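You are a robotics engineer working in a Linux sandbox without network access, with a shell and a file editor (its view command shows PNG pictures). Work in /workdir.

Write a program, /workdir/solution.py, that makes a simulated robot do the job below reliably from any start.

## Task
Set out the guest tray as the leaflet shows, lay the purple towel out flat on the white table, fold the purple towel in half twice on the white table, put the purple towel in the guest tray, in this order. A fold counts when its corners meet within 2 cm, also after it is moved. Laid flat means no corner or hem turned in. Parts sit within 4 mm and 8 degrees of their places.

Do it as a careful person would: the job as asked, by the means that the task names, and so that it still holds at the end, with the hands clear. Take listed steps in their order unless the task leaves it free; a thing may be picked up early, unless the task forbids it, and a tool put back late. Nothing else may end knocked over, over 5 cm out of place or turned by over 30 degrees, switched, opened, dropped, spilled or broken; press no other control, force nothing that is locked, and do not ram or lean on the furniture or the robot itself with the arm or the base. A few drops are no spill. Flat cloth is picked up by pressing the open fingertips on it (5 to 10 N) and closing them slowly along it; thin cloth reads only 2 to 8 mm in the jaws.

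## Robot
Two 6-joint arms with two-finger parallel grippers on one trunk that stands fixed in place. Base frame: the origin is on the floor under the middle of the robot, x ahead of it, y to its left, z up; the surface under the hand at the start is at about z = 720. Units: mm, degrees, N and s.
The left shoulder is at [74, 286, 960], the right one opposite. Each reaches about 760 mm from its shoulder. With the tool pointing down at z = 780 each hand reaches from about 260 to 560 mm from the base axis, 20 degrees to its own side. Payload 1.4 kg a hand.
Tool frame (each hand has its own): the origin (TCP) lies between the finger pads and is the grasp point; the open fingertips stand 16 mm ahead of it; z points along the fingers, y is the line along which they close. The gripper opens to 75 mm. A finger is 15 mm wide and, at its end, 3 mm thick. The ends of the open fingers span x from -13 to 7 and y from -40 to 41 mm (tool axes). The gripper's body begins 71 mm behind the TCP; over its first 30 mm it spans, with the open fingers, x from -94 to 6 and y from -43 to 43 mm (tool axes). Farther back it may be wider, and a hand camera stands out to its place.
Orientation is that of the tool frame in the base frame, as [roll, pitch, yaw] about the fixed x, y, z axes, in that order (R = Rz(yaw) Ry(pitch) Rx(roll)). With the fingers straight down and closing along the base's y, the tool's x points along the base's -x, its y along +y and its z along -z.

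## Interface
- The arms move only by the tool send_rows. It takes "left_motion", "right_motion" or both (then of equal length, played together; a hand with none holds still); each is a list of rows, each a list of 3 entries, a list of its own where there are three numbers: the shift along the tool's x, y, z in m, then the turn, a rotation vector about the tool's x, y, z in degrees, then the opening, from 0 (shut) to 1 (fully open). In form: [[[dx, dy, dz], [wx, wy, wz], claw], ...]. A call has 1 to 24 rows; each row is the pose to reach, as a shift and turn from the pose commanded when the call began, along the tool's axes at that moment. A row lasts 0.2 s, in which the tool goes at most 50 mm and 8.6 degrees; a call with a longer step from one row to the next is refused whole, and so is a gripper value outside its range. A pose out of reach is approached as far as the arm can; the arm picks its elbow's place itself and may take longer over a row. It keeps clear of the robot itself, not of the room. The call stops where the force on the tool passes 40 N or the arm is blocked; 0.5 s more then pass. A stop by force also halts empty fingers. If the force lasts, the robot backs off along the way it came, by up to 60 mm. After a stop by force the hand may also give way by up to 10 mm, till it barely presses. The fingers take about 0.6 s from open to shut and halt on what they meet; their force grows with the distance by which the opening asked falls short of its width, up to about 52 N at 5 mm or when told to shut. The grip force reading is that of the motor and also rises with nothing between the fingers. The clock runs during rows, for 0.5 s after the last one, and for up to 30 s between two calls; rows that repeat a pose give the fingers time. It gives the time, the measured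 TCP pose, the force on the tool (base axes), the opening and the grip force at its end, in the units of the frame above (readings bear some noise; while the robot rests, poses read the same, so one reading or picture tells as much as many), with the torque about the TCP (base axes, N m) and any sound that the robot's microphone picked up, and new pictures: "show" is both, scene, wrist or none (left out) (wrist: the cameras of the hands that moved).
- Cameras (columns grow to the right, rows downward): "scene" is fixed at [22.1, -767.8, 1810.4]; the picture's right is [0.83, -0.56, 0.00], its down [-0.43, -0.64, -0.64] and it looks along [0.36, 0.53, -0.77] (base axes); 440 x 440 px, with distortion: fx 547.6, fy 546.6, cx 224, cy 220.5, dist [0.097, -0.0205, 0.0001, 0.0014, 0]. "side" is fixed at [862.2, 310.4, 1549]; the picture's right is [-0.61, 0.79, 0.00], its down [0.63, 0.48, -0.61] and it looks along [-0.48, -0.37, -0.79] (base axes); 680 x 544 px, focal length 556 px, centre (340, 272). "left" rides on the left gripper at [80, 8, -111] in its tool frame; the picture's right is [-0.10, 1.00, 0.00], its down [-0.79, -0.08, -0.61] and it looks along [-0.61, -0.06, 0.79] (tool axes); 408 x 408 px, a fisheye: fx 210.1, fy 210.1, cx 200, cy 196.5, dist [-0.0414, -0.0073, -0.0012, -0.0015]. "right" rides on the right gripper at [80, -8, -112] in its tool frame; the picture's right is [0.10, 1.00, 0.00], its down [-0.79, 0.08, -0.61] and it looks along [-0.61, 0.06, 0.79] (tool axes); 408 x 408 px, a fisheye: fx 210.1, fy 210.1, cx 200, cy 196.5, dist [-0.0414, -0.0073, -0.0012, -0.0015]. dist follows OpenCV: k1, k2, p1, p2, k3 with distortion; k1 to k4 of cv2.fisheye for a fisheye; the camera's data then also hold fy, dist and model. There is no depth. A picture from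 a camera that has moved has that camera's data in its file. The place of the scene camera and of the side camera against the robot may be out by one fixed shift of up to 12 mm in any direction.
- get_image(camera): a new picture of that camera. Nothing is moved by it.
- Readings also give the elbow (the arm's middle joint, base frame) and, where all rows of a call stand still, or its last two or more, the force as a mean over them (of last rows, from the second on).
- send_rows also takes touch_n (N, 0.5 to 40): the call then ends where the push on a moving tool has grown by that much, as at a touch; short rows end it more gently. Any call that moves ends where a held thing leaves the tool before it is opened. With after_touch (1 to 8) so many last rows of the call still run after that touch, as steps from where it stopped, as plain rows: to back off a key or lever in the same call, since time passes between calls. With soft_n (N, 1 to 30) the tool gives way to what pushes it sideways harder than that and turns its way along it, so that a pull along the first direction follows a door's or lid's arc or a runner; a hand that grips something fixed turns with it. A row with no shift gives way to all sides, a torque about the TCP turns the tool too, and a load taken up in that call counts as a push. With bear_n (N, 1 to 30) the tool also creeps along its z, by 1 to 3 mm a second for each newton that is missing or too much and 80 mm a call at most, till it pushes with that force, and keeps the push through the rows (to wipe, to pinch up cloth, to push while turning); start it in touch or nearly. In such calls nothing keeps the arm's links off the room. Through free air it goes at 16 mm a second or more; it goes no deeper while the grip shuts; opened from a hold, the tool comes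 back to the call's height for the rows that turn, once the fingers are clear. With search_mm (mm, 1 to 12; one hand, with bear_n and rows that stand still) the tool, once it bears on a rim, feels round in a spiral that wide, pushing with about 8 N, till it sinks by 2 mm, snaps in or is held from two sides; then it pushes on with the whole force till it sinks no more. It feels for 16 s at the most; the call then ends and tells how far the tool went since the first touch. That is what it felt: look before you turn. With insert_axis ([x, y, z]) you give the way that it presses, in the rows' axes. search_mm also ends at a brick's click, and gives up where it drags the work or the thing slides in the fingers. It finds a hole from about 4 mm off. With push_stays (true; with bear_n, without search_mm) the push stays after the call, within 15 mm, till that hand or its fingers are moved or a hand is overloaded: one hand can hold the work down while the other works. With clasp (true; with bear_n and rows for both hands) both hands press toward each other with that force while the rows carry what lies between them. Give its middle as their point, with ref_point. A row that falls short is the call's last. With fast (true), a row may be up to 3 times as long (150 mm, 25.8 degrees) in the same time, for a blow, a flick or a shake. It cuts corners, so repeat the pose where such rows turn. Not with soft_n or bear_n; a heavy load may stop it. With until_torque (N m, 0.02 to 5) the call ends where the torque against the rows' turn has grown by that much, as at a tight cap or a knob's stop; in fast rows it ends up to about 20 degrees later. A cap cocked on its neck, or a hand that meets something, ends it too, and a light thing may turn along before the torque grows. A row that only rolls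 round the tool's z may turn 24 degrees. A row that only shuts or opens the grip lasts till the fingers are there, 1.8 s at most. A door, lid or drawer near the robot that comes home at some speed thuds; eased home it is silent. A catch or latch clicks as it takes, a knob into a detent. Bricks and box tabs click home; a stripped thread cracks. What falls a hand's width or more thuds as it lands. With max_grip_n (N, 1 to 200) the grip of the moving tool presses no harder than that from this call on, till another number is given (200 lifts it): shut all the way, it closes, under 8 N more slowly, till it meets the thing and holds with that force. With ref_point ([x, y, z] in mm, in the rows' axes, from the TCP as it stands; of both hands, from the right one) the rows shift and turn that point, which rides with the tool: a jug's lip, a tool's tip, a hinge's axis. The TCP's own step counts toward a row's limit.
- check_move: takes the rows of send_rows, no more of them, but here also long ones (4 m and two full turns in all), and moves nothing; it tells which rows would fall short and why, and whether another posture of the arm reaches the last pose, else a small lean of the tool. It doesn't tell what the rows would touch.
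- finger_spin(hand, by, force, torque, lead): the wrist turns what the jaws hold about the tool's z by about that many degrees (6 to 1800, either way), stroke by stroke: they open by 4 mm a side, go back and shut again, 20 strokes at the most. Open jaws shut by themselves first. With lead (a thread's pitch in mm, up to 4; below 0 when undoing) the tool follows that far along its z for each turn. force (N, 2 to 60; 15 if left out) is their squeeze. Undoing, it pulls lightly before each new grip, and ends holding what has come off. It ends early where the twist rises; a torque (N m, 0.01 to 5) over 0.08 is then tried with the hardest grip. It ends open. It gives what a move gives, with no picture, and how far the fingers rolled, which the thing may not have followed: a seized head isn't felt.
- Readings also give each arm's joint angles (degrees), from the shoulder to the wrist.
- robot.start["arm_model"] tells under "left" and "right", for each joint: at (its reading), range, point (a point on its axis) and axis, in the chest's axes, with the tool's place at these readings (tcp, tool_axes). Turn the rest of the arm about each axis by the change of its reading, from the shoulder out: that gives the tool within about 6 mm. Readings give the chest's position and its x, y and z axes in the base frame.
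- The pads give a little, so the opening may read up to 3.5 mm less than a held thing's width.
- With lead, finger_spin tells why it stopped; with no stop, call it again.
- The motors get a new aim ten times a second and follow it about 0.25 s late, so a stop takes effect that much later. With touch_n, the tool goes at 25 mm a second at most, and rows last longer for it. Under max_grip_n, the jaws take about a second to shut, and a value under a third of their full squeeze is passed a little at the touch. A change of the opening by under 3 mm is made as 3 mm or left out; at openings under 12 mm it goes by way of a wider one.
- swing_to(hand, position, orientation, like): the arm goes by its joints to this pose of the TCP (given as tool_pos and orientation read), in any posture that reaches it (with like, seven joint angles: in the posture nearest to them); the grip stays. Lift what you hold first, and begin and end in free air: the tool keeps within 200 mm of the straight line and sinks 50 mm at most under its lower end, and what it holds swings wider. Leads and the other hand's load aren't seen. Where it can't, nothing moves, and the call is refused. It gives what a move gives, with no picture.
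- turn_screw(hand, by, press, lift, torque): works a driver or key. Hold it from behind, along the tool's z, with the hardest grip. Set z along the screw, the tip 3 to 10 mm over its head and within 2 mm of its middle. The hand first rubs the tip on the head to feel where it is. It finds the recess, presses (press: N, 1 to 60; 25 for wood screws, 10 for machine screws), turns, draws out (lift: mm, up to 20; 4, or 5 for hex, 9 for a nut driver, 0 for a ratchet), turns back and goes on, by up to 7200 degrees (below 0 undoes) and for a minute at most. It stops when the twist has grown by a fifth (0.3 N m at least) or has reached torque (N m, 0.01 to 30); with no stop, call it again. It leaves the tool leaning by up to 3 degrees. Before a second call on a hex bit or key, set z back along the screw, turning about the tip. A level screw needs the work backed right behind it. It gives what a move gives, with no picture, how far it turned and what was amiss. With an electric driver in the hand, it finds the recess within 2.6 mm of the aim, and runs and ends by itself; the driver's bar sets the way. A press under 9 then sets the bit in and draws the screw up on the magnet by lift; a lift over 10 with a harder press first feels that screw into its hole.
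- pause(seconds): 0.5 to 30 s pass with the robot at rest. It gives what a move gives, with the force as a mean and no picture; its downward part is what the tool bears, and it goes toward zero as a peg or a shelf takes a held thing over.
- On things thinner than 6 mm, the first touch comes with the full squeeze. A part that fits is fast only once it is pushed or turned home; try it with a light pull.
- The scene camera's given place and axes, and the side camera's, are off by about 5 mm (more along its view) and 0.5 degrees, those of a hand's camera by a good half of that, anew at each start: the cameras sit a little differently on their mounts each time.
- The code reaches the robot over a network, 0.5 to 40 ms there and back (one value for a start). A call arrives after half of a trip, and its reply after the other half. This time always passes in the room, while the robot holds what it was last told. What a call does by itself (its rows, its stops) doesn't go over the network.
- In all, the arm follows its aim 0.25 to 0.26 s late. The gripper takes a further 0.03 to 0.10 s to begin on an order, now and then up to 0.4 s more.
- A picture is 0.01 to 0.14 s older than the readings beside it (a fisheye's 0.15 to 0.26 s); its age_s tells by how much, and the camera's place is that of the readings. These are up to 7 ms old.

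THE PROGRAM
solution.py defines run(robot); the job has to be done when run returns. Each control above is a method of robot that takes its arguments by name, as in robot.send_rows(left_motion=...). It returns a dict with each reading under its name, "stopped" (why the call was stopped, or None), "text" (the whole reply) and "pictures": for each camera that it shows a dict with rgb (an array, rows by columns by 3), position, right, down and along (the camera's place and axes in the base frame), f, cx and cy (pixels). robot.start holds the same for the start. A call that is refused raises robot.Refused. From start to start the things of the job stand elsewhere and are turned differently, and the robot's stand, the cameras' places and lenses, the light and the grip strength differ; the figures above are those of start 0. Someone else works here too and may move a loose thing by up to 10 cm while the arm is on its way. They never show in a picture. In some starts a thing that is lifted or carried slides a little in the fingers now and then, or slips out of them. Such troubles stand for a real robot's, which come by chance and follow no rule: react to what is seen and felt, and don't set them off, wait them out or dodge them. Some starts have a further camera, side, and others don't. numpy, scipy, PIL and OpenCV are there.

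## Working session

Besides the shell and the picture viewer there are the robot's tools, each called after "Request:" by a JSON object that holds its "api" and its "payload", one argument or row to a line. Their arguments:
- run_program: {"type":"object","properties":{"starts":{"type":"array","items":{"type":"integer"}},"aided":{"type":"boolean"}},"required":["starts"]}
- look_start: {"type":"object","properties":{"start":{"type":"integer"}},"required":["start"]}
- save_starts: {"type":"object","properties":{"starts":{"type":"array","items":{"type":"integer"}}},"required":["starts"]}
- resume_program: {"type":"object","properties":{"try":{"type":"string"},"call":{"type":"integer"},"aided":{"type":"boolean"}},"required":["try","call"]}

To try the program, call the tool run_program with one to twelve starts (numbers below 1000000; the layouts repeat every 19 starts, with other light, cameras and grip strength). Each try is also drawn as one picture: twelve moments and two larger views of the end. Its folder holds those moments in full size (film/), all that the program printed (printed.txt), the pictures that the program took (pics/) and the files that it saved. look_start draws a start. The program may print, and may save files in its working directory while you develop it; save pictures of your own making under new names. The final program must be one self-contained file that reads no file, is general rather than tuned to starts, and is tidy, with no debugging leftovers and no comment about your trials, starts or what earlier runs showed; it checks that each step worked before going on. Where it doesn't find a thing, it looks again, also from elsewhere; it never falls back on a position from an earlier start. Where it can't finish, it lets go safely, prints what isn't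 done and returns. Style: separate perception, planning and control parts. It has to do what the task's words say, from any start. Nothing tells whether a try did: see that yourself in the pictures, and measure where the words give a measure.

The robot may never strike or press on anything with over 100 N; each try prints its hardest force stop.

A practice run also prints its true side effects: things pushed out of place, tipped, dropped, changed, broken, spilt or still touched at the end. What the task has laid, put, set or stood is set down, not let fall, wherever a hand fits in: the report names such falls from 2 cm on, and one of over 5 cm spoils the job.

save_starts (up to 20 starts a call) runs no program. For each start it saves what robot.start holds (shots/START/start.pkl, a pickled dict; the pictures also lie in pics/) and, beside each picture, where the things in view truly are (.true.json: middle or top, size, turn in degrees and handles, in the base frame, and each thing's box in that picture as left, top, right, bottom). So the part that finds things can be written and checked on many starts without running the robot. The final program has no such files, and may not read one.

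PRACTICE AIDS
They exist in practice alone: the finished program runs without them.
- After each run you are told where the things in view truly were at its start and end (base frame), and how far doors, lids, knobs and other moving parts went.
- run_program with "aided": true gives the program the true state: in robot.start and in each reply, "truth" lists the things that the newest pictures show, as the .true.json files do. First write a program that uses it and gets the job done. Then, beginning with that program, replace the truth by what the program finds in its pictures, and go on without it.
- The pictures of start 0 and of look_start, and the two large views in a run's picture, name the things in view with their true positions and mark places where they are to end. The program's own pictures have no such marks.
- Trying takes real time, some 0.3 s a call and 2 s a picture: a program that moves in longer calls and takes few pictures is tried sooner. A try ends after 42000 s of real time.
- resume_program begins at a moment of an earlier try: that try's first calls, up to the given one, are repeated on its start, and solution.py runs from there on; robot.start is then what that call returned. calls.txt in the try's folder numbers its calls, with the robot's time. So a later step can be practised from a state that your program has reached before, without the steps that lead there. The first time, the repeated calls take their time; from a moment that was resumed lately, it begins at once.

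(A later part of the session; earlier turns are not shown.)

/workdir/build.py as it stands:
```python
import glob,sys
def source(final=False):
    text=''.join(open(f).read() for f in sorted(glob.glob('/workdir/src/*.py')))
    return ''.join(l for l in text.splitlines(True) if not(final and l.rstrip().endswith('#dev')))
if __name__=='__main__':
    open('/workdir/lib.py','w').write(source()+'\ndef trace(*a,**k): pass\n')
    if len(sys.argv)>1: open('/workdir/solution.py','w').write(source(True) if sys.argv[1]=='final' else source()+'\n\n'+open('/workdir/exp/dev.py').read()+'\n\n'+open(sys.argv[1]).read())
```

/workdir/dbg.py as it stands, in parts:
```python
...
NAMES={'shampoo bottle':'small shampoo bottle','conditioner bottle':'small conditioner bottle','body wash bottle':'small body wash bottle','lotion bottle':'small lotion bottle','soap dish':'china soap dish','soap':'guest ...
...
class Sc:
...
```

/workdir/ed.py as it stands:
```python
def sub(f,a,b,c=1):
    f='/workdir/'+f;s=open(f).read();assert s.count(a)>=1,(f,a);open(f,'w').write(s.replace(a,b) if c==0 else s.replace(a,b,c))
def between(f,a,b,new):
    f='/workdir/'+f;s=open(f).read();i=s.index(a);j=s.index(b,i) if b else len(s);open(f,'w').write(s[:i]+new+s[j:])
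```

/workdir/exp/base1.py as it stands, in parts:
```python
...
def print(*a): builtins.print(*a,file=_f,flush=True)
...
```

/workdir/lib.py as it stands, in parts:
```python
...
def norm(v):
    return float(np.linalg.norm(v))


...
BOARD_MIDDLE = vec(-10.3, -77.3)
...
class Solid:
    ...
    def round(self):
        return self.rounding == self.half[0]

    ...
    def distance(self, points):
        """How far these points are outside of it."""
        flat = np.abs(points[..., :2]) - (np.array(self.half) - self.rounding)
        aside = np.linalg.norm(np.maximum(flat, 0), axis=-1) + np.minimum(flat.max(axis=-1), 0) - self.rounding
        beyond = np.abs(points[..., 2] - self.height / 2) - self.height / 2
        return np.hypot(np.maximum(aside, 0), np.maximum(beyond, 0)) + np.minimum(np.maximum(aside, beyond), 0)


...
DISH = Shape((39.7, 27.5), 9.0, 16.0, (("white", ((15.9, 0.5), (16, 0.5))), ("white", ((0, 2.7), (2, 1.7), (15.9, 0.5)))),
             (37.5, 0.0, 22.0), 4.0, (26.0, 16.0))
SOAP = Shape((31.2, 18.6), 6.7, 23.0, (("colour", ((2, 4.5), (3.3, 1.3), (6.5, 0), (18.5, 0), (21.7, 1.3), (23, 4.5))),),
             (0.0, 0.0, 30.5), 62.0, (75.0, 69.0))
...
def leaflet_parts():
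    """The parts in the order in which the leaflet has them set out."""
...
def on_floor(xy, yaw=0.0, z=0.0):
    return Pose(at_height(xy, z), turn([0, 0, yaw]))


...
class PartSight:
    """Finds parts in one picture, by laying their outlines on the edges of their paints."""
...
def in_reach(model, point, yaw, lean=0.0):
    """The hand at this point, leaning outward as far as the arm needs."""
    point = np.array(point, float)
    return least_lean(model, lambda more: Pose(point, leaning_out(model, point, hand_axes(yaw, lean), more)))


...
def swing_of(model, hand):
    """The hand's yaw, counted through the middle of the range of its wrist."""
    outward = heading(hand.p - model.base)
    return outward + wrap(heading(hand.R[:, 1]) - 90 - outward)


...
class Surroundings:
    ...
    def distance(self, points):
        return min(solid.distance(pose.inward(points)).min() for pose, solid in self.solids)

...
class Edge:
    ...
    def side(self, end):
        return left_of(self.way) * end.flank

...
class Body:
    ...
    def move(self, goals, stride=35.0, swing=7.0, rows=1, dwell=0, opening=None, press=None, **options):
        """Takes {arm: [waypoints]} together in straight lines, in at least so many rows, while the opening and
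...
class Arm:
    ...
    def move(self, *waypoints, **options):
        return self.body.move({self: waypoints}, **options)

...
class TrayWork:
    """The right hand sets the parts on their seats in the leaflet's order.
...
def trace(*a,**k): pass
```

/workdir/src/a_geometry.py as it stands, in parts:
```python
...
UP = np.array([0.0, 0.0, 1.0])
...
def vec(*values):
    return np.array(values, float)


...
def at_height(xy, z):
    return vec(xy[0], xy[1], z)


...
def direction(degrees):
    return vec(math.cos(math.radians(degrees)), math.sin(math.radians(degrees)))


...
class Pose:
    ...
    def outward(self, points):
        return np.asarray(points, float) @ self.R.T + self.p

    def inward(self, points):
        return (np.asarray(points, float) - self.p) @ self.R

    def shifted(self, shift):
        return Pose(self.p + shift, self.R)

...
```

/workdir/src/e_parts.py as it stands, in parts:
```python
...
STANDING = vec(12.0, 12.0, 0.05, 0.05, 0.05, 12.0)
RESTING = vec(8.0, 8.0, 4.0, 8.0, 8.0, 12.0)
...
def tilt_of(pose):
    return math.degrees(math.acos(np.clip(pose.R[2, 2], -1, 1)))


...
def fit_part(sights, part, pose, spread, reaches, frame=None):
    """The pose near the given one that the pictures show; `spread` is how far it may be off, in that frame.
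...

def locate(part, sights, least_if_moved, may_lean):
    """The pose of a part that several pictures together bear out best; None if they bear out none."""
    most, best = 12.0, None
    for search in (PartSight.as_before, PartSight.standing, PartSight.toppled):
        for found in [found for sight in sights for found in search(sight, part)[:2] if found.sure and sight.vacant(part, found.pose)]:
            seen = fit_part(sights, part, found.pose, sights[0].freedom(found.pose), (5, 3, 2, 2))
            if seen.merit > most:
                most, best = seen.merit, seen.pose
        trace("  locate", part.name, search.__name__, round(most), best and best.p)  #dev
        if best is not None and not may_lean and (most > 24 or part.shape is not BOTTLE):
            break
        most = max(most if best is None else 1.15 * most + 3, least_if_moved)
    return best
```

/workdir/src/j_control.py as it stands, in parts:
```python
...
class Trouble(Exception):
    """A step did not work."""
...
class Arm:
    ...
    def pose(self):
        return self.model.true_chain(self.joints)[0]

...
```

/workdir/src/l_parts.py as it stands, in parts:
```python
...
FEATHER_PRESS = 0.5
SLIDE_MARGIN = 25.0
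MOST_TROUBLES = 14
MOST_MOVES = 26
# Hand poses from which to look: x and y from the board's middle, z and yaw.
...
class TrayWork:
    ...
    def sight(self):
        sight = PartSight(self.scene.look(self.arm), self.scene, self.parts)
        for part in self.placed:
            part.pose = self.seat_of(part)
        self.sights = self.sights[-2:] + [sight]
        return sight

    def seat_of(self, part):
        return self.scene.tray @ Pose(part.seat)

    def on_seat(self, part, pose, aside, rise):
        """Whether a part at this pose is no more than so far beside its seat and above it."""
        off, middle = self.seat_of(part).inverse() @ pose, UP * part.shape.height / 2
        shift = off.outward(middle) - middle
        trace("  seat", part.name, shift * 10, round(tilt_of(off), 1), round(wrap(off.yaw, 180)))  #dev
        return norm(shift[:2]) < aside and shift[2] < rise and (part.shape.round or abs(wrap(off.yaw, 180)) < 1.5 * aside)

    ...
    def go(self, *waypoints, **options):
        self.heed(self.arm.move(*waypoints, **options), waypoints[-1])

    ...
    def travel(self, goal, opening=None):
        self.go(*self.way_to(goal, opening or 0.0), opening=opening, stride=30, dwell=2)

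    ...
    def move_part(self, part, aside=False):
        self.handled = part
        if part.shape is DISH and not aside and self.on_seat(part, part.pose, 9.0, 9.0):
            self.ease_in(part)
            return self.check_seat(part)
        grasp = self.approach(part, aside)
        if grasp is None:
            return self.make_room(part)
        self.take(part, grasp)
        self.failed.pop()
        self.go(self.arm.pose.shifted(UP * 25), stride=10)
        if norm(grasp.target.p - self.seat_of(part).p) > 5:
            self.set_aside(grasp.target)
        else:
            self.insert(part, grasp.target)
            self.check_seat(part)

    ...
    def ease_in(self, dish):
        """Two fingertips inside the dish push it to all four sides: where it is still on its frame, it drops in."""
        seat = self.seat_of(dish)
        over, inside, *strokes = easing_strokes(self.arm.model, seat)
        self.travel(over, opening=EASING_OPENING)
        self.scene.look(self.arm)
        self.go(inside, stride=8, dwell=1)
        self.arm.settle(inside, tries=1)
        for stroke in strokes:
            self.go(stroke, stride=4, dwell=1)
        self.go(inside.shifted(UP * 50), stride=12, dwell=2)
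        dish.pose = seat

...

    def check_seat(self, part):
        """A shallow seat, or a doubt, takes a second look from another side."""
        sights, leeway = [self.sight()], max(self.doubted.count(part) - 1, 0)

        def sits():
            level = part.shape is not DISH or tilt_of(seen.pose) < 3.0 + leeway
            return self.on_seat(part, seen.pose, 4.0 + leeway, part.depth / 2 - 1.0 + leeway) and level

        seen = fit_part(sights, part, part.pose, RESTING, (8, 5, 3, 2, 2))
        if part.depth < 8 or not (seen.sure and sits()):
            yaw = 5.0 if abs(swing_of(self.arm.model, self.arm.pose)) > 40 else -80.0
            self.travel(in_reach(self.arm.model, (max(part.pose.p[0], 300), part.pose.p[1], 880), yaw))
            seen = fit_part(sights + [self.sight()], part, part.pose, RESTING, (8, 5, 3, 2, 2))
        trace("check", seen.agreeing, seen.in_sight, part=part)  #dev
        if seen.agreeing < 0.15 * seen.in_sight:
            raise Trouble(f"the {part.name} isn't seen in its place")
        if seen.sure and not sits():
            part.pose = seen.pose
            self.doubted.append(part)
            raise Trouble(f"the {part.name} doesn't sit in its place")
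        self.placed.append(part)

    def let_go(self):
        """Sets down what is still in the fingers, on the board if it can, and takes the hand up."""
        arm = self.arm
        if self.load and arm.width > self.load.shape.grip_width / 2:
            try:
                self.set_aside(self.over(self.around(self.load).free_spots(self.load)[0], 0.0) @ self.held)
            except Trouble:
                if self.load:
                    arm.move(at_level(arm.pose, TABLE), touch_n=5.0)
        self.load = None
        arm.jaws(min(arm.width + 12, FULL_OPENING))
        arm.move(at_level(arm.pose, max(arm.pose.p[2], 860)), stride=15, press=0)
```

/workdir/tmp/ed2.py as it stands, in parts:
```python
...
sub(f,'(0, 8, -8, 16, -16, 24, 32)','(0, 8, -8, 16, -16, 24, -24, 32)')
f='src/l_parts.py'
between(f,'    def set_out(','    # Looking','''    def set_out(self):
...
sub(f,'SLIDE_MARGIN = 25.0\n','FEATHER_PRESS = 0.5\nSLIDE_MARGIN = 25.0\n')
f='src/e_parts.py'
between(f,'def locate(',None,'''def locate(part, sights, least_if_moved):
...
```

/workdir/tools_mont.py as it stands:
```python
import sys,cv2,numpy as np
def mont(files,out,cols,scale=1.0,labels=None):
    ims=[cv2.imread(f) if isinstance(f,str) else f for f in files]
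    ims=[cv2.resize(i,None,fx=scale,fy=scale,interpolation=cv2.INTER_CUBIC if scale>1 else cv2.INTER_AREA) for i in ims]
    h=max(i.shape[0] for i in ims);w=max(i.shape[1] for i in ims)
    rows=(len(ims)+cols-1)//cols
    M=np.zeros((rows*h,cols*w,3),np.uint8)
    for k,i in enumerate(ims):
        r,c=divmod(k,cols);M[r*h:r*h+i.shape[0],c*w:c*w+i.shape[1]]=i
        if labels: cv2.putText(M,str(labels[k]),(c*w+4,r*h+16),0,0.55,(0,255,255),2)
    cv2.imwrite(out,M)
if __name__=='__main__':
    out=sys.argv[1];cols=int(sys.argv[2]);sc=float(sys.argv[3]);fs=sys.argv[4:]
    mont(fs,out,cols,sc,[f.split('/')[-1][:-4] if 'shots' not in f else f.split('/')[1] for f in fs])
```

```bash
cd /workdir; python - <<'E'
from ed import *
f='src/l_parts.py'
between(f,'    def check_seat(self, part):','    def let_go(self):','''    def sits(self, part, sights):
        """Whether these pictures show the part in its seat; each further doubt about it makes for more leeway."""
        leeway, seat = max(self.doubted.count(part) - 1, 0), self.seat_of(part)
        seen = set_down(sights, part)
        trace("check", seen.agreeing, seen.in_sight, part=replace(part, pose=seen.pose))  #dev
        if seen.agreeing < 0.8 * seen.usual_share * seen.in_sight or seen.in_sight < 20:
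            return False
        part.pose = seen.pose
        if not self.on_seat(part, seen.pose, 5.0 + leeway, part.depth / 2 - 1.0 + leeway):
            return False
        if part.shape is SOAP:
            level = fit_part(sights, part, on_floor(seen.pose.p, seen.pose.yaw, seat.p[2]), STANDING, (5, 3, 2, 2))
            return self.on_seat(part, level.pose, SOAP_PLAY + 0.4 * self.doubted.count(part), 1.0)
        return self.on_seat(part, seen.pose, 4.0 + leeway, part.depth) and (part.shape is not DISH or tilt_of(seen.pose) < 3.0 + leeway)

    def check_seat(self, part):
        """A shallow seat, or a doubt, takes a second look from another side."""
        sights = [self.sight()]
        if part.depth < 8 or not self.sits(part, sights):
            yaw = 5.0 if abs(swing_of(self.arm.model, self.arm.pose)) > 40 else -80.0
            self.travel(in_reach(self.arm.model, (max(part.pose.p[0], 300), part.pose.p[1], 880), yaw))
            if not self.sits(part, sights + [self.sight()]):
                self.doubted.append(part)
                raise Trouble(f"the {part.name} isn't seen to sit in its place")
        self.placed.append(part)

''')
sub(f,'''        self.handled = part
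        if part.shape is DISH''','''        for rider in self.parts:
            if rider.base is part and part.shape.distance(part.pose.inward(rider.pose.outward(UP * 5))) < 3:
                self.placed = [placed for placed in self.placed if placed is not rider]
                return self.move_part(rider, aside=True)
        self.handled = part
        if part.shape is DISH''')
sub(f,'''        self.go(inside, stride=8, dwell=1)
''','''        self.go(inside, stride=8, dwell=1, touch_n=14.0)
''')
sub(f,'''SLIDE_MARGIN = 25.0
''','''SLIDE_MARGIN = 25.0
SOAP_PLAY = 3.1
''')
sub('src/e_parts.py','''def locate(part, sights''','''def set_down(sights, part):
    """The part where the hand has left it, or as far from there as the fingers may have pushed it."""
    shifts = [vec(0, 0, 0)] + [at_height(10 * direction(way), 0) for way in range(0, 360, 90)]
    sightings = [fit_part(sights, part, part.pose.shifted(shift), RESTING, (8, 5, 3, 2, 2)) for shift in shifts]
    return max(sightings, key=lambda sighting: sighting.merit + (8 if sighting is sightings[0] else 0))


def locate(part, sights''')
E
head -20 src/a_geometry.py; grep -n "def move" -A45 src/j_control.py | head -120
```

```text
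import contextlib
import functools
import math
from dataclasses import dataclass, replace

import cv2
import numpy as np
from scipy import ndimage, optimize
from scipy.spatial.transform import Rotation

# =============================================================================
# Geometry
# =============================================================================

UP = np.array([0.0, 0.0, 1.0])
FINGERS_DOWN = np.diag([-1.0, 1.0, -1.0])


def vec(*values):
    return np.array(values, float)
69:    def move(self, goals, stride=35.0, swing=7.0, rows=1, dwell=0, opening=None, press=None, **options):
70-        """Takes {arm: [waypoints]} together in straight lines, in at least so many rows, while the opening and
71-        the press change evenly to the given ones. Gives why that ended early, or None."""
72-        arms = list(goals)
73-        count = max(len(own) for own in goals.values())
74-        waypoints = [[own[min(k, len(own) - 1)] for own in goals.values()] for k in range(count)]
75-        starts = [arm.stand for arm in arms]
76-        path = in_steps(starts, waypoints, stride, swing)
77-        if len(path) < rows:
78-            path = [[start.blend(goal, (k + 1) / rows) for start, goal in zip(starts, waypoints[-1])] for k in range(rows)]
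79-        ramp = np.r_[np.arange(1, len(path) + 1) / len(path), np.ones(dwell)]
80-        path += [path[-1]] * dwell
81-        wishes = {}
82-        for k, arm in enumerate(arms):
83-            openings = arm.aim.opening + (0 if opening is None else opening - arm.aim.opening) * ramp
84-            presses = arm.aim.press + (0 if press is None else press - arm.aim.press) * ramp
85-            wishes[arm] = list(zip([poses[k] for poses in path], openings, presses))
86-        done, ended = 0, None
87-        while done < len(path) and not ended:
88-            aims = {arm: [arm.aim] for arm in arms}
89-            for together in zip(*[arm.aims_for(wishes[arm][done:done + MOST_ROWS]) for arm in arms]):
90-                parts = in_steps([own[-1].pose for own in aims.values()], [[aim.pose for aim in together]], 48.0, 8.4,
91-                                 min(max(aim.rows for aim in together), 8))
92-                if len(aims[arms[0]]) + len(parts) > MOST_ROWS + 1:
93-                    break
94-                for k, (own, aim) in enumerate(zip(aims.values(), together)):
95-                    own += [replace(aim, pose=poses[k]) for poses in parts]
96-                done += 1
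97-            ended = self.send({arm: own[1:] for arm, own in aims.items()}, **options)
98-        return ended
99-
100-    def settle(self, goals, tolerance=1.0, tries=3, **options):
101-        """Takes out what the soft joints leave of the way to {arm: pose}."""
102-        for _ in range(tries):
103-            off = {arm: [goal] for arm, goal in goals.items() if norm((arm.pose.p - goal.p) * vec(1, 1, 0.5)) > tolerance}
104-            if off:
105-                self.move(off, dwell=1, **options)
106-
107-    def shift(self, arms, shift, **options):
108-        return self.move({arm: [arm.stand.shifted(shift)] for arm in arms}, **options)
109-
110-    def jaws(self, arms, opening, **options):
111-        """Takes the fingers there with the hands at rest."""
112-        return self.send({arm: [replace(arm.aim, opening=opening)] for arm in arms}, **options)
113-
114-    def pause(self, seconds):
--
174:    def move(self, *waypoints, **options):
175-        return self.body.move({self: waypoints}, **options)
176-
177-    def shift(self, shift, **options):
178-        return self.move(self.stand.shifted(shift), **options)
179-
180-    def settle(self, goal, **options):
181-        self.body.settle({self: goal}, **options)
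182-
183-    def jaws(self, opening, **options):
184-        return self.body.jaws([self], opening, **options)
185-
186-    def ease_to(self, goal, tries=4):
187-        """Comes to a pose finely: each joint arrives the way that it will go on turning when the hand sinks."""
188-        for _ in range(tries):
189-            joints = self._joints_for(goal, self.joints)
190-            higher = self._joints_for(goal.shifted(UP * 3), joints)
191-            run_up = self.model.true_chain(higher + np.where(higher - joints > 0.01, 0.4, -0.4))[0]
192-            ended = self.move(run_up, run_up, goal, stride=12, dwell=2)
193-            trace("  ease", goal.step_to(self.pose) * 10)  #dev
194-            if norm(self.pose.p - goal.p) > 10:
195-                ended = ended or "something is in its way"
196-            if ended or norm((self.pose.p - goal.p)[:2]) < 0.6:
197-                break
198-        return ended
199-
200-    def can_reach(self, *waypoints):
201-        """Whether the robot would let the hand go through these poses to the last one."""
202-        aims = self.aims_for([(pose, self.aim.opening, 0.0) for pose in waypoints[-MOST_ROWS:]])
203-        reply = self.body.robot.check_move(**{self.side + "_motion": self.rows_for(aims)})
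204-        "short" in reply["text"] and trace("  reach", reply["text"][26:150])  #dev
205-        return not any("would fall short" in key for key in reply)
206-
207-    def rows_for(self, aims):
208-        steps = [self.aim.pose.inverse() @ aim.pose for aim in aims]
209-        return [[(step.p / 1000).tolist(), turn_vector(step.R).tolist(), float(np.clip(aim.opening / FULL_OPENING, 0, 1))]
210-                for step, aim in zip(steps, aims)]
211-
212-    def learn_touch(self, z):
213-        """The fingertips stand on something of this height."""
214-        before = self.pose
215-        self.model.learn_height(self.joints, vec(-6 * np.sign(before.R[2, 0]), 0, FINGERTIP), z)
216-        self.aim.wish = self.pose @ before.inverse() @ self.stand
217-
218-    def picture(self):
219-        picture = self.body.robot.get_image(camera=self.side)["pictures"][self.side]
```

```bash
cd /workdir; python - <<'E'
from ed import *
f='src/l_parts.py'
sub(f,'''        self.go(inside, stride=8, dwell=1, touch_n=14.0)
''','''        if self.arm.move(inside, stride=8, dwell=1, touch_n=14.0) and self.arm.pose.p[2] > inside.p[2] + 4:
            raise Trouble(f"the fingers met something in the {dish.name}")
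''')
sub(f,'part.shape.distance(part.pose.inward(rider.pose.outward(UP * 5))) < 3','part.shape.distance(part.pose.inward(rider.pose.p)) < 10')
E
python build.py exp/whole.py >/dev/null; cat > t155.py <<'E'
from dbg import *
import lib,sys,re,glob,time
def sc(v):
    s=Sc.__new__(Sc);s.tray=v.tray;s.board=v.tray@on_floor(BOARD_MIDDLE);s.bay_taken=False;return s
for run in sys.argv[1:]:
  for fn in sorted(glob.glob(f'runs/{run}_start*/out.txt')):
    r=fn.split('/')[1];o=open(fn).read();V=[v for v in seen(r) if 'check_seat' in v.tag];name=None;res=[]
    for l in o.split('\n'):
        m=re.search(r' plan (.*?) hand',l)
        if m: name=m[1]
        m=re.match(r'#(\d+) .* check (\d+) (\d+) \| err (\S+) seat (\S+) tilt (\d+)',l)
        if not m: continue
        n=int(m[1]);vs=[v for v in V if n-3<=v.n<=n];v=vs[-1]
        w=TrayWork.__new__(TrayWork);w.scene=sc(v);w.parts=leaflet_parts();w.doubted=[]
        for p in w.parts:
            t=v.truth[NAMES[p.name]];p.pose=on_floor(t['centre'],t['yaw']+90,t['foot_top_z'][0])
        p=next(p for p in w.parts if p.name==name);p.pose=w.seat_of(p);t0=time.time()
        ok=w.sits(p,[PartSight(u,w.scene,w.parts) for u in vs])
        tr=np.array(eval(m[5]))
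        if not ok or norm(tr)>2.9: res.append(f'{name} ok={ok} true{m[5]} seen{(p.pose.p-w.seat_of(p).p).round(1)}')
    print(r,res,round(time.time()-t0,1),flush=True)
E
(python t155.py 053 > tmp/o1.txt &  python t155.py 052 051 > tmp/o2.txt; wait); cat tmp/o1.txt tmp/o2.txt
```

```text
053_start228 [] 0.4
053_start230 [] 0.5
053_start231 ['soap ok=False true[-1,3,0] seen[-1.4  2.2 -0.9]'] 0.5
053_start232 ['soap ok=False true[-2,-2,0] seen[-2.6 -0.2 -1.9]'] 0.5
053_start233 ['soap ok=False true[0,4,0] seen[-0.   0.7 -3.4]'] 0.5
053_start234 [] 0.3
053_start236 [] 0.4
053_start237 [] 0.5
053_start238 [] 0.3
053_start239 ['soap dish ok=False true[12,1,0] seen[12.7  0.2  3.1]', 'soap ok=False true[0,3,4] seen[-2.   2.6  6.3]', 'soap dish ok=False true[15,-8,0] seen[0. 0. 0.]', 'shampoo bottle ok=True true[9,14,0] seen[ 0.5 -0.8  1.1]', 'conditioner bottle ok=True true[8,6,0] seen[-2.4 -0.4  0.8]', 'body wash bottle ok=True true[9,-2,0] seen[ 0.7  0.  -0.3]', 'lotion bottle ok=True true[11,-12,0] seen[-0.1 -0.3  0.9]', 'lotion bottle ok=True true[18,-7,0] seen[0.7 1.4 0.1]', 'soap ok=True true[17,-10,0] seen[-0.7 -2.7 -1.7]', 'jar ok=True true[17,12,0] seen[ 2.7 -0.6  0.5]'] 0.3
053_start243 [] 0.3
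053_start245 [] 0.3
052_start210 [] 0.3
052_start211 [] 0.3
052_start212 ['soap ok=True true[3,0,0] seen[1.8 0.1 0.3]'] 0.4
052_start214 [] 0.5
052_start215 ['soap dish ok=False true[0,0,0] seen[ 0.4 -0.2  1.8]'] 0.4
052_start217 ['soap ok=False true[20,0,107] seen[0. 0. 0.]', 'soap ok=False true[0,0,-5] seen[-0.5  4.4  0.1]'] 0.3
052_start218 ['soap ok=True true[4,1,0] seen[ 2.4  2.4 -1.6]'] 0.3
052_start220 ['soap dish ok=False true[1,1,0] seen[1.2 0.2 3. ]', 'soap dish ok=False true[0,-1,0] seen[ 0.3 -1.1  1.4]'] 0.4
052_start221 [] 0.5
052_start222 [] 0.5
052_start223 [] 0.3
052_start226 [] 0.4
051_start190 [] 0.5
051_start191 [] 0.5
051_start192 [] 0.5
051_start193 [] 0.5
051_start194 [] 0.5
051_start195 [] 0.3
051_start197 [] 0.4
051_start199 [] 0.3
051_start200 [] 0.3
051_start205 ['soap ok=True true[4,1,0] seen[ 1.7  0.5 -0. ]'] 0.5
051_start206 ['soap ok=False true[3,1,0] seen[ 4.  -0.9 -3.1]'] 0.3
051_start208 [] 0.4
```

```bash
cd /workdir; cat t45.py; python t45.py 053; python t141.py 053 2>&1 | tail -30
```

```text
import sys,re,glob,numpy as np
def f(D): return str(np.round(D).astype(int).tolist()).replace(' ','').replace('],[','|').replace('[[','[').replace(']]',']')
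rows=[];show=sys.argv[2].split(',') if len(sys.argv)>2 else ['FOLD2','STACKED','END']
for fn in glob.glob(f'runs/{sys.argv[1]}_start*/out.txt'):
    o=[fn.split('start')[1][:-8].rjust(3)];W=[]
    for l in open(fn):
        if 'CRASH' in l or 'STOPPED' in l: o.append(l[-40:].strip())
        if ' pinched ' in l: W.append('/'.join(re.findall(r'\] (\S+) \|',l)))
        m=re.search(r'TOWEL (\w+) (\[\[.*?\]\])',l)
        if not m: continue
        C=np.array(eval(m[2]),float)
        if m[1]=='FOLD1':
            v=(C[1]-C[0])[:2];v/=np.linalg.norm(v);A=np.array([[v[1],-v[0],0],[v[0],v[1],0],[0,0,1]]).T
            o.append('w'+','.join(W)+' 1:'+f(np.array([C[2]-C[1],C[3]-C[0]])@A));W=[]
        elif m[1] in show:
            D=C[[1,2,3,0]]-C[1]
            D=D if m[1]!='FOLD2' else np.c_[-D[:,1],D[:,0],D[:,2]]
            H=np.linalg.norm(D[:,None,:2]-D[None,:,:2],axis=2)
            o.append(('w'+','.join(W)+' ')*bool(W)+m[1][0]+f(D[1:])+f'={H.max():.0f}');W=[]
    rows.append(' '.join(o))
print('(u hemward, v outward, z) bottom to top');print(*sorted(rows),sep='\n')
(u hemward, v outward, z) bottom to top
228 w7.2/6.1 1:[2,-7,6|4,16,14] w7.2/7.9 F[1,-1,6|8,-4,12|6,-11,22]=13 S[0,0,6|6,-1,12|8,-7,27]=11 w10.1/12.2 E[-7,-1,6|3,-3,9|-2,0,24]=10
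230 w4.0/3.2 1:[-1,-1,7|1,18,13] w7.6/8.6 F[-4,4,6|3,3,10|-3,5,17]=7 S[-3,5,6|2,3,11|-2,6,17]=6 w12.2/11.5 E[-6,8,5|0,6,10|-3,12,14]=12
231 w6.4/7.4 1:[0,-6,6|-5,15,12] w7.0/8.5 F[1,-2,6|-5,-5,15|2,-18,23]=18 S[0,0,6|-6,-2,13|-1,-17,24]=17 w10.9/10.8 E[-7,8,4|-8,6,19|-5,-2,31]=11
232 w6.4/6.2 1:[5,-6,5|-3,15,15] w7.2/7.5 F[4,-1,5|-4,0,12|5,-16,22]=18 S[2,-1,5|-5,2,12|-1,-16,22]=18 w11.2/9.4 E[-2,3,5|-10,5,12|1,-6,15]=16
233 w6.3/5.9 1:[5,-14,5|2,18,14] w6.7/7.0 F[4,-9,6|7,-10,12|6,-13,24]=14 S[1,-10,6|2,-9,11|1,-12,23]=12 w11.8/10.7 E[-1,-3,6|6,-3,11|5,-2,21]=7
234 w3.9/7.5 1:[4,-14,5|7,20,12] w7.8/7.3 F[6,-11,5|6,-1,11|3,6,20]=17 S[2,-13,5|5,-3,11|4,4,20]=17 w11.4/11.4 E[9,-6,11|10,7,22|6,16,35]=22
236 w7.6/2.9 1:[5,-7,5|8,18,14] w7.9/8.3 F[5,-4,5|6,-3,11|-1,1,24]=8 S[3,-4,5|4,-3,11|2,-1,20]=5 w12.6/11.2 E[-3,1,5|3,2,11|1,7,20]=7
237 w4.2/8.6 1:[3,-13,5|4,17,10] w7.4/7.5 F[2,-10,6|3,-7,15|-3,-10,23]=10 S[4,-8,5|1,-3,15|-2,-3,24]=9 w8.5/11.7 E[-4,-7,6|-5,0,15|-7,2,22]=9
238 w7.6/3.2 1:[1,-8,6|-4,17,14] w7.6/8.6 F[1,-3,5|-1,-3,12|0,-5,26]=5 S[0,-1,6|-2,0,12|0,-2,24]=3 w13.0/12.2 E[-4,4,4|1,2,10|4,3,15]=8
239 tray these aren't in their places: lid
243 w8.8/2.9 1:[-2,-2,6|-1,12,15] w7.1/8.3 F[-2,1,6|3,-5,12|-2,-13,23]=14 S[-3,2,5|1,-4,12|-6,-11,23]=13 w11.9/8.3 E[-4,3,5|5,-2,10|3,-7,21]=12
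245 w3.9/3.3 1:[3,-5,5|2,16,14] w7.2/10.8 F[2,2,5|5,-3,11|-4,-11,24]=14 S[0,5,5|0,1,11|-10,-5,24]=14 w11.4/10.5 E[-3,10,8|3,3,14|-13,6,23]=16
L 228 far [-20,-2] F[2,1,9][0,0,9] z 728 731 near [24,2] F[-2,-4,13] ins 49 dv [-1,-1,9]
L 237 far [-18,-1] F[1,0,11][-1,1,10] z 727 730 near [28,4] F[-1,-4,12] ins 45 dv [2,3,4]
R 230 far [-13,1] F[-3,-3,15][0,-2,10] z 730 733 near [24,-2] F[-3,2,16] ins 38 dv [4,3,7]
R 231 far [-16,1] F[-1,-1,10][0,0,10] z 730 733 near [27,-4] F[-2,2,14] ins 47 dv [8,10,15]
R 232 far [-14,5] F[-2,-3,12][0,-1,9] z 731 736 near [31,-3] F[-3,2,15] ins 44 dv [3,4,10]
R 233 far [-11,1] F[-2,-3,11][2,-1,10] z 729 733 near [26,-5] F[-3,3,19] ins 50 dv [6,5,9]
R 234 far [-12,3] F[-1,-2,8][1,0,8] z 730 733 near [29,-3] F[-3,1,14] ins 37 dv [6,9,11]
R 236 far [-14,0] F[0,-1,12][3,0,10] z 728 730 near [26,-2] F[-2,1,17] ins 45 dv [4,4,7]
R 238 far [-15,2] F[1,0,10][0,-1,9] z 729 730 near [29,-3] F[-3,2,13] ins 48 dv [5,3,5]
R 243 far [-15,2] F[2,1,9][-1,-1,9] z 731 735 near [25,-4] F[-2,2,18] ins 44 dv [2,2,5]
R 245 far [-16,0] F[1,0,12][0,-2,10] z 728 732 near [24,0] F[-4,2,16] ins 46 dv [5,2,14]
6 [1] [3.5  0.56] 2.2 | 6 [3] [ 5.96 -0.04] 2.4 | 6 [1, 3] [-0.14  0.63  0.08] 2.2 | 6 [1, 2, 3] [ 4.76 -0.12 -0.62 -0.04] 1.9 | 2.4
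7 [1] [3.21 0.69] 2.6 | 7 [3] [12.18 -0.19] 2.7 | 7 [1, 3] [ 6.09  0.63 -0.06] 2.6 | 7 [1, 2, 3] [ 9.14  0.16 -0.39 -0.14] 2.5 | 2.8
8 [1] [8.63 0.11] 3.3 | 8 [3] [7.19 0.03] 3.3 | 8 [1, 3] [5.48 0.18 0.07] 3.3 | 8 [1, 2, 3] [ 8.15 -0.23 -0.34  0.  ] 3.2 | 3.3
6 [1] [ 5.4  -0.34] 1.6 | 6 [3] [-0.53  0.12] 1.6 | 6 [1, 3] [ 1.07 -0.25  0.09] 1.6 | 6 [1, 2, 3] [ 1.87 -0.32 -0.16  0.07] 1.6 | 1.7
7 [1] [3.97 0.31] 2.7 | 7 [3] [ 7.52 -0.07] 2.7 | 7 [1, 3] [ 5.75  0.28 -0.04] 2.7 | 7 [1, 2, 3] [ 9.29 -0.06 -0.72 -0.15] 2.5 | 2.7
8 [1] [ 9.9  -0.44] 3.3 | 8 [3] [6.1  0.07] 3.3 | 8 [1, 3] [ 8.77 -0.42  0.02] 3.3 | 8 [1, 2, 3] [ 4.56 -0.02  0.86  0.16] 3.1 | 3.3
```

```bash
cd /workdir; python - <<'E'
from ed import *
sub('src/l_parts.py','if part.depth < 8 or not self.sits','if part.depth < 12 or not self.sits')
E
cat src/m_towel.py
```

```text
# =============================================================================
# The job: the towel
# =============================================================================

PULL_PRESS = 5.0
TOUCH_PRESS = 2.0
PRESSED_LAYER = 3.0


class TowelWork:
    """The left hand looks at the towel and draws it over the table; both hands fold and carry it.

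    `towel` is its outline as it was last seen.
    """

    def __init__(self, body, scene):
        self.body, self.scene = body, scene
        self.left, self.right = body.left, body.right
        self.towel = None

    def place(self):
        return Workplace(self.scene.board)

    # The steps

    def lay_flat(self):
        trace("variant", self.place.board_side)  #dev
        self.park_right()
        for _ in range(8):
            self.survey(1)
            pulls = flattening_pulls(self.towel, self.place)
            if not pulls:
                return
            self.draw(next((pull for pull in pulls if pull.room(self.left.model) > 3), pulls[-1]), 1)
        raise Trouble("the towel doesn't lie flat")

    def fold_twice(self):
        self.stage("FLAT")  #dev
        self.fold(FirstFold, TOWEL_LENGTH / 2, TOWEL_WIDTH)
        self.stage("FOLD1")  #dev
        self.turn(next_turn, 2)
        self.stage("TURNED")  #dev
        self.fold(SecondFold, TOWEL_WIDTH / 2, TOWEL_LENGTH / 2)

    def put_in_tray(self):
        self.stage("FOLD2")  #dev
        self.turn(next_stack_turn, 4)
        self.stage("STACKED")  #dev
        carry = self.take_edge(lambda: Carry(self.towel, self.place, self.bay, self.left, self.right))
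        self.note("held")  #dev
        self.go(carry.way_over(), stride=22, swing=6, dwell=2)
        self.note("over")  #dev
        self.go(carry.way_down(), stride=14, swing=5, dwell=1)
        self.note("down")  #dev
        self.press(carry.at_rest(), PULL_PRESS)
        self.spread(carry.at_rest(carry.follow), carry.opening)
        self.rise(carry.arms, 110)
        self.scene.bay_taken = True
        self.part_hands()
        self.stage("END")  #dev
        self.check_bay()

    def let_go(self):
        """Lowers what the fingers still have, opens them, and takes the hands up."""
        arms = [self.left, self.right]
        holding = [arm for arm in arms if arm.aim.opening == 0 and arm.width > 1.5]
        if holding:
            self.body.shift(holding, UP * (TRAY_TOP - min(arm.tip[2] for arm in holding)), touch_n=8.0)
            self.body.jaws(holding, 50)
        for arm in arms:
            arm.move(Pose(np.maximum(arm.pose.p, (300, -np.inf, 880)), arm.pose.R), stride=20, press=0)

    # Looking

    @property
    def bay(self):
        return self.scene.tray @ Pose(at_height(BAY, TRAY_FLOOR))

    def survey(self, layers):
        """The left hand looks at the towel from above; once more from higher up if need be."""
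        arm, views = self.left, []
        for z, sideways in ((930, 0), (990, 50), (990, -50)):
            for x in sorted(self.place.viewpoints[layers], key=lambda x: abs(x - arm.pose.p[0])):
                y = self.place.middle + (30 if layers < 2 else 0) + sideways
                self.go({arm: [in_reach(arm.model, (x, y, z), 0.0)]}, opening=0, dwell=2)
                views.append(self.scene.look(arm))
            self.towel = find_towel(ClothSight(*views), TABLE + layers * LAYER, *self.place.bounds)
            if self.towel is not None:
                trace("survey", self.towel.corners.astype(int).tolist(), self.towel.lengths, self.towel.widths, truth=True)  #dev
                return
        raise Trouble("the towel isn't found")

    def find_corners(self, edge, ends):
        """Each hand looks closely at the corner that it is to pinch; tells whether any was seen."""
        seen = False
        for end in ends:
            corner = ClothSight(end.arm.picture()).corner(end.corner, -edge.inward(end), edge.side(end), edge.top, 22.0, edge.hems)
            trace("corner", end.corner, corner, truth=True)  #dev
            if corner is not None:
                end.corner, seen = corner, True
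        return seen

    def find_hems(self, carry):
        """The hand that is to pinch the hems looks how far the outermost one lies; tells whether it was seen."""
        end = carry.hem_end
        middle = end.corner - carry.side(end) * end.inset
        beyond = ClothSight(end.arm.picture()).hems_beyond(middle, carry.way, carry.top)
        trace("hems", end.corner, beyond and round(beyond, 1), truth=True)  #dev
        end.corner = end.corner + carry.way * (beyond or 0.0)
        return beyond is not None

    def look_closely(self, edge, ends):
        if isinstance(edge, Carry):
            return edge.hem_end not in ends or self.find_hems(edge)
        return self.find_corners(edge, ends)

    def find_goals(self, fold, reach):
        """Each hand looks at the corner that its own is to meet; gives what they saw."""
        sights = {}
        for end in fold.ends:
            sights[end] = ClothSight(end.arm.picture())
            corner = sights[end].corner(end.goal, fold.way, fold.side(end), fold.top, reach, fold.hems)
            trace("goal", end.goal, corner, truth=end is fold.ends[-1])  #dev
            if corner is not None:
                end.goal = corner
        fold.square_to_goals()
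        return sights

    def check_bay(self):
        arm, bay = self.right, self.bay
        self.go({arm: [in_reach(arm.model, bay.outward((30, -20, 190)), 20.0)]}, opening=0, dwell=2)
        towel = find_towel(ClothSight(self.scene.look(arm)), TRAY_FLOOR + 4 * LAYER, bay.p[:2] - 190, bay.p[:2] + 190)
        towel and trace("bay", towel.corners - bay.p[:2], towel.lengths, towel.widths)  #dev
        if towel is None or (np.abs(towel.corners - bay.p[:2]) > BAY_HALF + 15).any():
            raise Trouble("the towel isn't seen to lie in its bay")

    # Moving

    def go(self, goals, **options):
        ended = self.body.move(goals, **options)
        if ended and not ("out of reach" in ended and all(norm(arm.pose.p - own[-1].p) < 12 for arm, own in goals.items())):
            raise Trouble(f"a move ended early ({ended})")
        return ended

    def rise(self, arms, height, **options):
        self.go({arm: [arm.stand.shifted(UP * height)] for arm in arms}, **options)

    def park_right(self):
        arm = self.right
        back = arm.pose.p + at_height(unit((arm.model.base - arm.pose.p)[:2]) * 30, 0)
        up = in_reach(arm.model, at_height(back, max(back[2], 890)), swing_of(arm.model, arm.pose))
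        self.go({arm: [up] + way_between(arm.model, up, in_reach(arm.model, (330, self.place.board_side - 190, 920), 50.0))})

    def part_hands(self):
        left, right = self.left, self.right
        self.go({left: [in_reach(left.model, left.pose.p + vec(0, 140, 30), -90.0, 25.0)],
                 right: [in_reach(right.model, right.pose.p + vec(0, -50, 30), 90.0, 15.0)]})
        self.go({left: [in_reach(left.model, (330, self.place.board_side + 240, 930), 0.0)]})

    def press(self, poses, force):
        """Sets the fingertips down lightly at these poses, and then presses with about this force."""
        self.go({arm: [pose] for arm, pose in poses.items()}, rows=3, dwell=1, press=TOUCH_PRESS)
        trace("touched", *[(arm.tip, arm.force) for arm in poses])  #dev
        for _ in range(3):
            ended = self.go({arm: [at_level(pose, arm.pose.p[2] - 1)] for arm, pose in poses.items()}, rows=2, press=force)
            trace("pressed", *[(arm.tip, arm.force) for arm in poses])  #dev
            if ended or all(abs(arm.force[2] - force) < 2.5 or abs(arm.pose.p[2] - 1 - arm.stand.p[2]) < 1 for arm in poses):
                return

    # Drawing the towel over the table

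    def draw(self, pull, layers):
        arm = self.left
        touch = pull.poses(arm.model, TABLE + 2 * layers)[0]
        self.go({arm: [touch.shifted(UP * 70), touch.shifted(UP * 14)]}, opening=FULL_OPENING)
        self.press({arm: touch}, PULL_PRESS)
        z = TABLE + 2 * layers + arm.stand.p[2] - touch.p[2]
        ended = arm.move(*pull.poses(arm.model, z)[1:], stride=20, swing=4, dwell=1)
        trace("drawn", *[(s[0], round(s[1])) for s in (pull.stations[0], pull.stations[-1])], arm.tip, arm.force, "z", round(z))  #dev
        self.rise([arm], 12 if ended else 6, rows=2, press=0)
        self.rise([arm], 50)

    def turn(self, next_pull, layers):
        for leeway in (0, 0, 0, 0, 2, 4, 7, 10, 14):
            pull = next_pull(self.towel, self.place, leeway)
            if pull is None:
                return
            self.draw(pull, layers)
            self.survey(layers)
        raise Trouble("the towel doesn't come round")

    # Pinching

    def take_edge(self, plan):
        """Pinches the edge that plan() gives, wherever the towel is by then, and gives that edge."""
        edge = self.come_to(plan())
        if not self.look_closely(edge, edge.ends):
            self.rise(edge.arms, 60)
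            self.park_right()
            self.survey(edge.layers)
            edge = self.come_to(plan())
            self.look_closely(edge, edge.ends)
        if isinstance(edge, FirstFold):
            self.feel_table(edge)
        ends = edge.ends
        for _ in range(6):
            self.stand_on(edge, ends, edge.force)
            self.pinch(edge, ends)
            ends = [end for end in ends if end.arm.width < end.least]
            if not ends and isinstance(edge, Carry) and self.leaves_a_layer(edge):
                ends = [edge.hem_end]
            if not ends:
                return edge
            self.rise([end.arm for end in ends], -3, rows=2, press=PULL_PRESS)
            self.spread({end.arm: edge.pinch_pose(end) for end in ends}, edge.opening)
            self.look_closely(edge, ends)
            for end in ends:
                end.tilt = min(end.tilt + 3, 19.0)
        raise Trouble("the towel's edge isn't in the fingers")

    def come_to(self, edge):
        for end in reversed(edge.ends):
            self.go({end.arm: [edge.pinch_pose(end).shifted(UP * 80)]}, opening=edge.opening)
        self.go({end.arm: [edge.pinch_pose(end).shifted(UP * 30)] for end in edge.ends}, dwell=2)
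        return edge

    def stand_on(self, edge, ends, force):
        poses = {end.arm: edge.pinch_pose(end) for end in ends}
        self.go({arm: [pose.shifted(UP * 12)] for arm, pose in poses.items()}, rows=2)
        self.body.settle({arm: pose.shifted(UP * 12) for arm, pose in poses.items()}, tolerance=2.0, tries=1)
        self.press(poses, force)

    def feel_table(self, edge):
        """The cameras see the corners aslant, so they place them well only once the hands have felt how high they are."""
        self.stand_on(edge, edge.ends, edge.force)
        for arm in edge.arms:
            trace("touch", arm.side, round(arm.tip[2], 1), arm.force)  #dev
            if arm.force[2] > 4:
                arm.learn_touch(TABLE + PRESSED_LAYER)
        self.rise(edge.arms, 7, rows=2, press=0)
        self.go({end.arm: [edge.pinch_pose(end).shifted(UP * 30)] for end in edge.ends}, dwell=2)
        self.find_corners(edge, edge.ends)

    def leaves_a_layer(self, carry):
        """Lifts a little to see if one of the hems stays on the table; if so, the others are laid back on it."""
        self.go({arm: way[:1] for arm, way in carry.way_over().items()}, stride=15, swing=6, dwell=2)
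        share = np.nanmean(np.r_[ClothSight(self.left.picture()).purple(carry.under_hems(), TABLE + LAYER), 0.0])
        trace("peeled", round(share * 100), carry.hem_end.arm.width, truth=True)  #dev
        if share < 0.35 and carry.hem_end.arm.width >= carry.hem_end.least:
            return False
        self.go({end.arm: [end.pinched] for end in carry.ends}, stride=15, swing=6, dwell=1)
        return True

    def pinch(self, edge, ends):
        """Shuts the pressed fingertips slowly along the cloth."""
        goals = {end.arm: [edge.shut_pose(end)] for end in ends}
        for _ in range(3):
            rows = max(2, round(max(arm.aim.opening for arm in goals) / edge.pace))
            if not self.body.move(goals, rows=rows, dwell=1, opening=0, press=edge.force):
                break
            for arm in goals:
                arm.aim.opening = arm.width
        trace("pinched", *[(arm.tip, arm.force, arm.width) for arm in goals])  #dev
        for end in ends:
            end.spot, end.tuck = end.arm.tip[:2], end.arm.width
        self.body.shift(list(goals), UP * 4, rows=2, opening=0, press=0)
        for end in ends:
            end.pinched = end.arm.pose

    def spread(self, poses, opening):
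        """Undoes a pinch: the fingers open while they press, back to where they stood, and rise."""
        self.go({arm: [at_level(pose, arm.stand.p[2])] for arm, pose in poses.items()}, rows=7, dwell=1, opening=opening)
        trace("spread", *[(arm.tip, arm.force) for arm in poses])  #dev
        self.rise(list(poses), 7, rows=2, press=0)
        self.go({arm: [pose.shifted(UP * 32)] for arm, pose in poses.items()}, dwell=2)

    # Folding

    def fold(self, kind, length, width):
        """Makes a fold of this kind, after which the towel has to be about so long and wide."""
        fold = self.take_edge(lambda: kind(self.towel, self.left, self.right))
        self.go(fold.raised(self.towel.middle), stride=24, swing=6, dwell=2)
        self.find_goals(fold, 45.0)
        self.go({end.arm: fold.arc(end) for end in fold.ends}, stride=22, swing=6, dwell=2)
        sights = self.find_goals(fold, 26.0)
        if kind is FirstFold:
            self.line_up_stripes(fold, sights)
        lows = {end.arm: fold.pose(end, end.short, 15.5) for end in fold.ends}
        self.go({arm: [pose] for arm, pose in lows.items()}, rows=3, dwell=2)
        self.body.settle(lows, tolerance=2.0, tries=1)
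        trace("low", *[(arm.pose.p - pose.p) for arm, pose in lows.items()])  #dev
        self.unroll(fold)
        self.park_right()
        self.survey(2 * fold.layers)
        if np.abs(np.r_[self.towel.lengths - length, self.towel.widths - width]).max() > 45:
            raise Trouble("the towel isn't folded in half")

    def line_up_stripes(self, fold, sights):
        """Draws the hovering hem on till the stripes of its layer are nearly over those of the lower one."""
        for tries_left in (2, 1, 0):
            missing = {end: fold.shortfall(end, self.stripe_distance(fold, end, sights[end])) for end in fold.ends}
            trace("short", *[(round(missing[end], 1), round(fold.to_go(end))) for end in fold.ends])  #dev
            short = {end: fold.to_go(end) - np.clip(missing[end], -8, 20) for end in fold.ends}
            if max(missing.values()) < 8 or not tries_left:
                break
            self.go({end.arm: [fold.pose(end, short[end] + max(3.0, -missing[end]), fold.hover)] for end in fold.ends}, rows=2, dwell=1)
            sights = self.find_goals(fold, 14.0)
        for end in fold.ends:
            end.short += short[end]

    def stripe_distance(self, fold, end, sight):
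        """From the goal to the upper layer's second stripe behind its hem; the fold's loop tells which one that is."""
        inside = end.goal - fold.side(end) * 45
        loop = sight.edge(inside - fold.way * fold.length / 2, -fold.way, 60.0, fold.top + 3, 30.0)
        expected = 2 * STRIPE_PITCH + (1.6 * (4 - loop.beyond(inside) - fold.length / 2) if loop else 15)
        stripe = sight.stripe(inside - fold.way * expected, fold.way, 60.0, fold.top + 6, 24.0)
        return stripe and stripe.beyond(inside)

    def unroll(self, fold):
        """Opens the fingers with the trailing one at rest, then lets that one sweep the tuck open."""
        self.go({arm: [arm.pose.shifted(at_height(fold.way * 22, 4))] for arm in fold.arms}, rows=4, dwell=1, opening=44)
        self.go({arm: [arm.pose.shifted(at_height(fold.way * fold.sweep, up)) for up in (22, 110)] for arm in fold.arms}, stride=20)
    def note(self, tag):  #dev
        L, R = self.left, self.right; L.picture(); trace(tag, R.tip, R.width, L.tip, L.width, L.force, R.force, truth=True)  #dev
    def stage(self, tag):  #dev
        REC[0].towel(tag); tag in ('FLAT', 'FOLD1', 'TURNED', 'FOLD2', 'STACKED') and REC[0].state(self.body, self.scene)  #dev
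```

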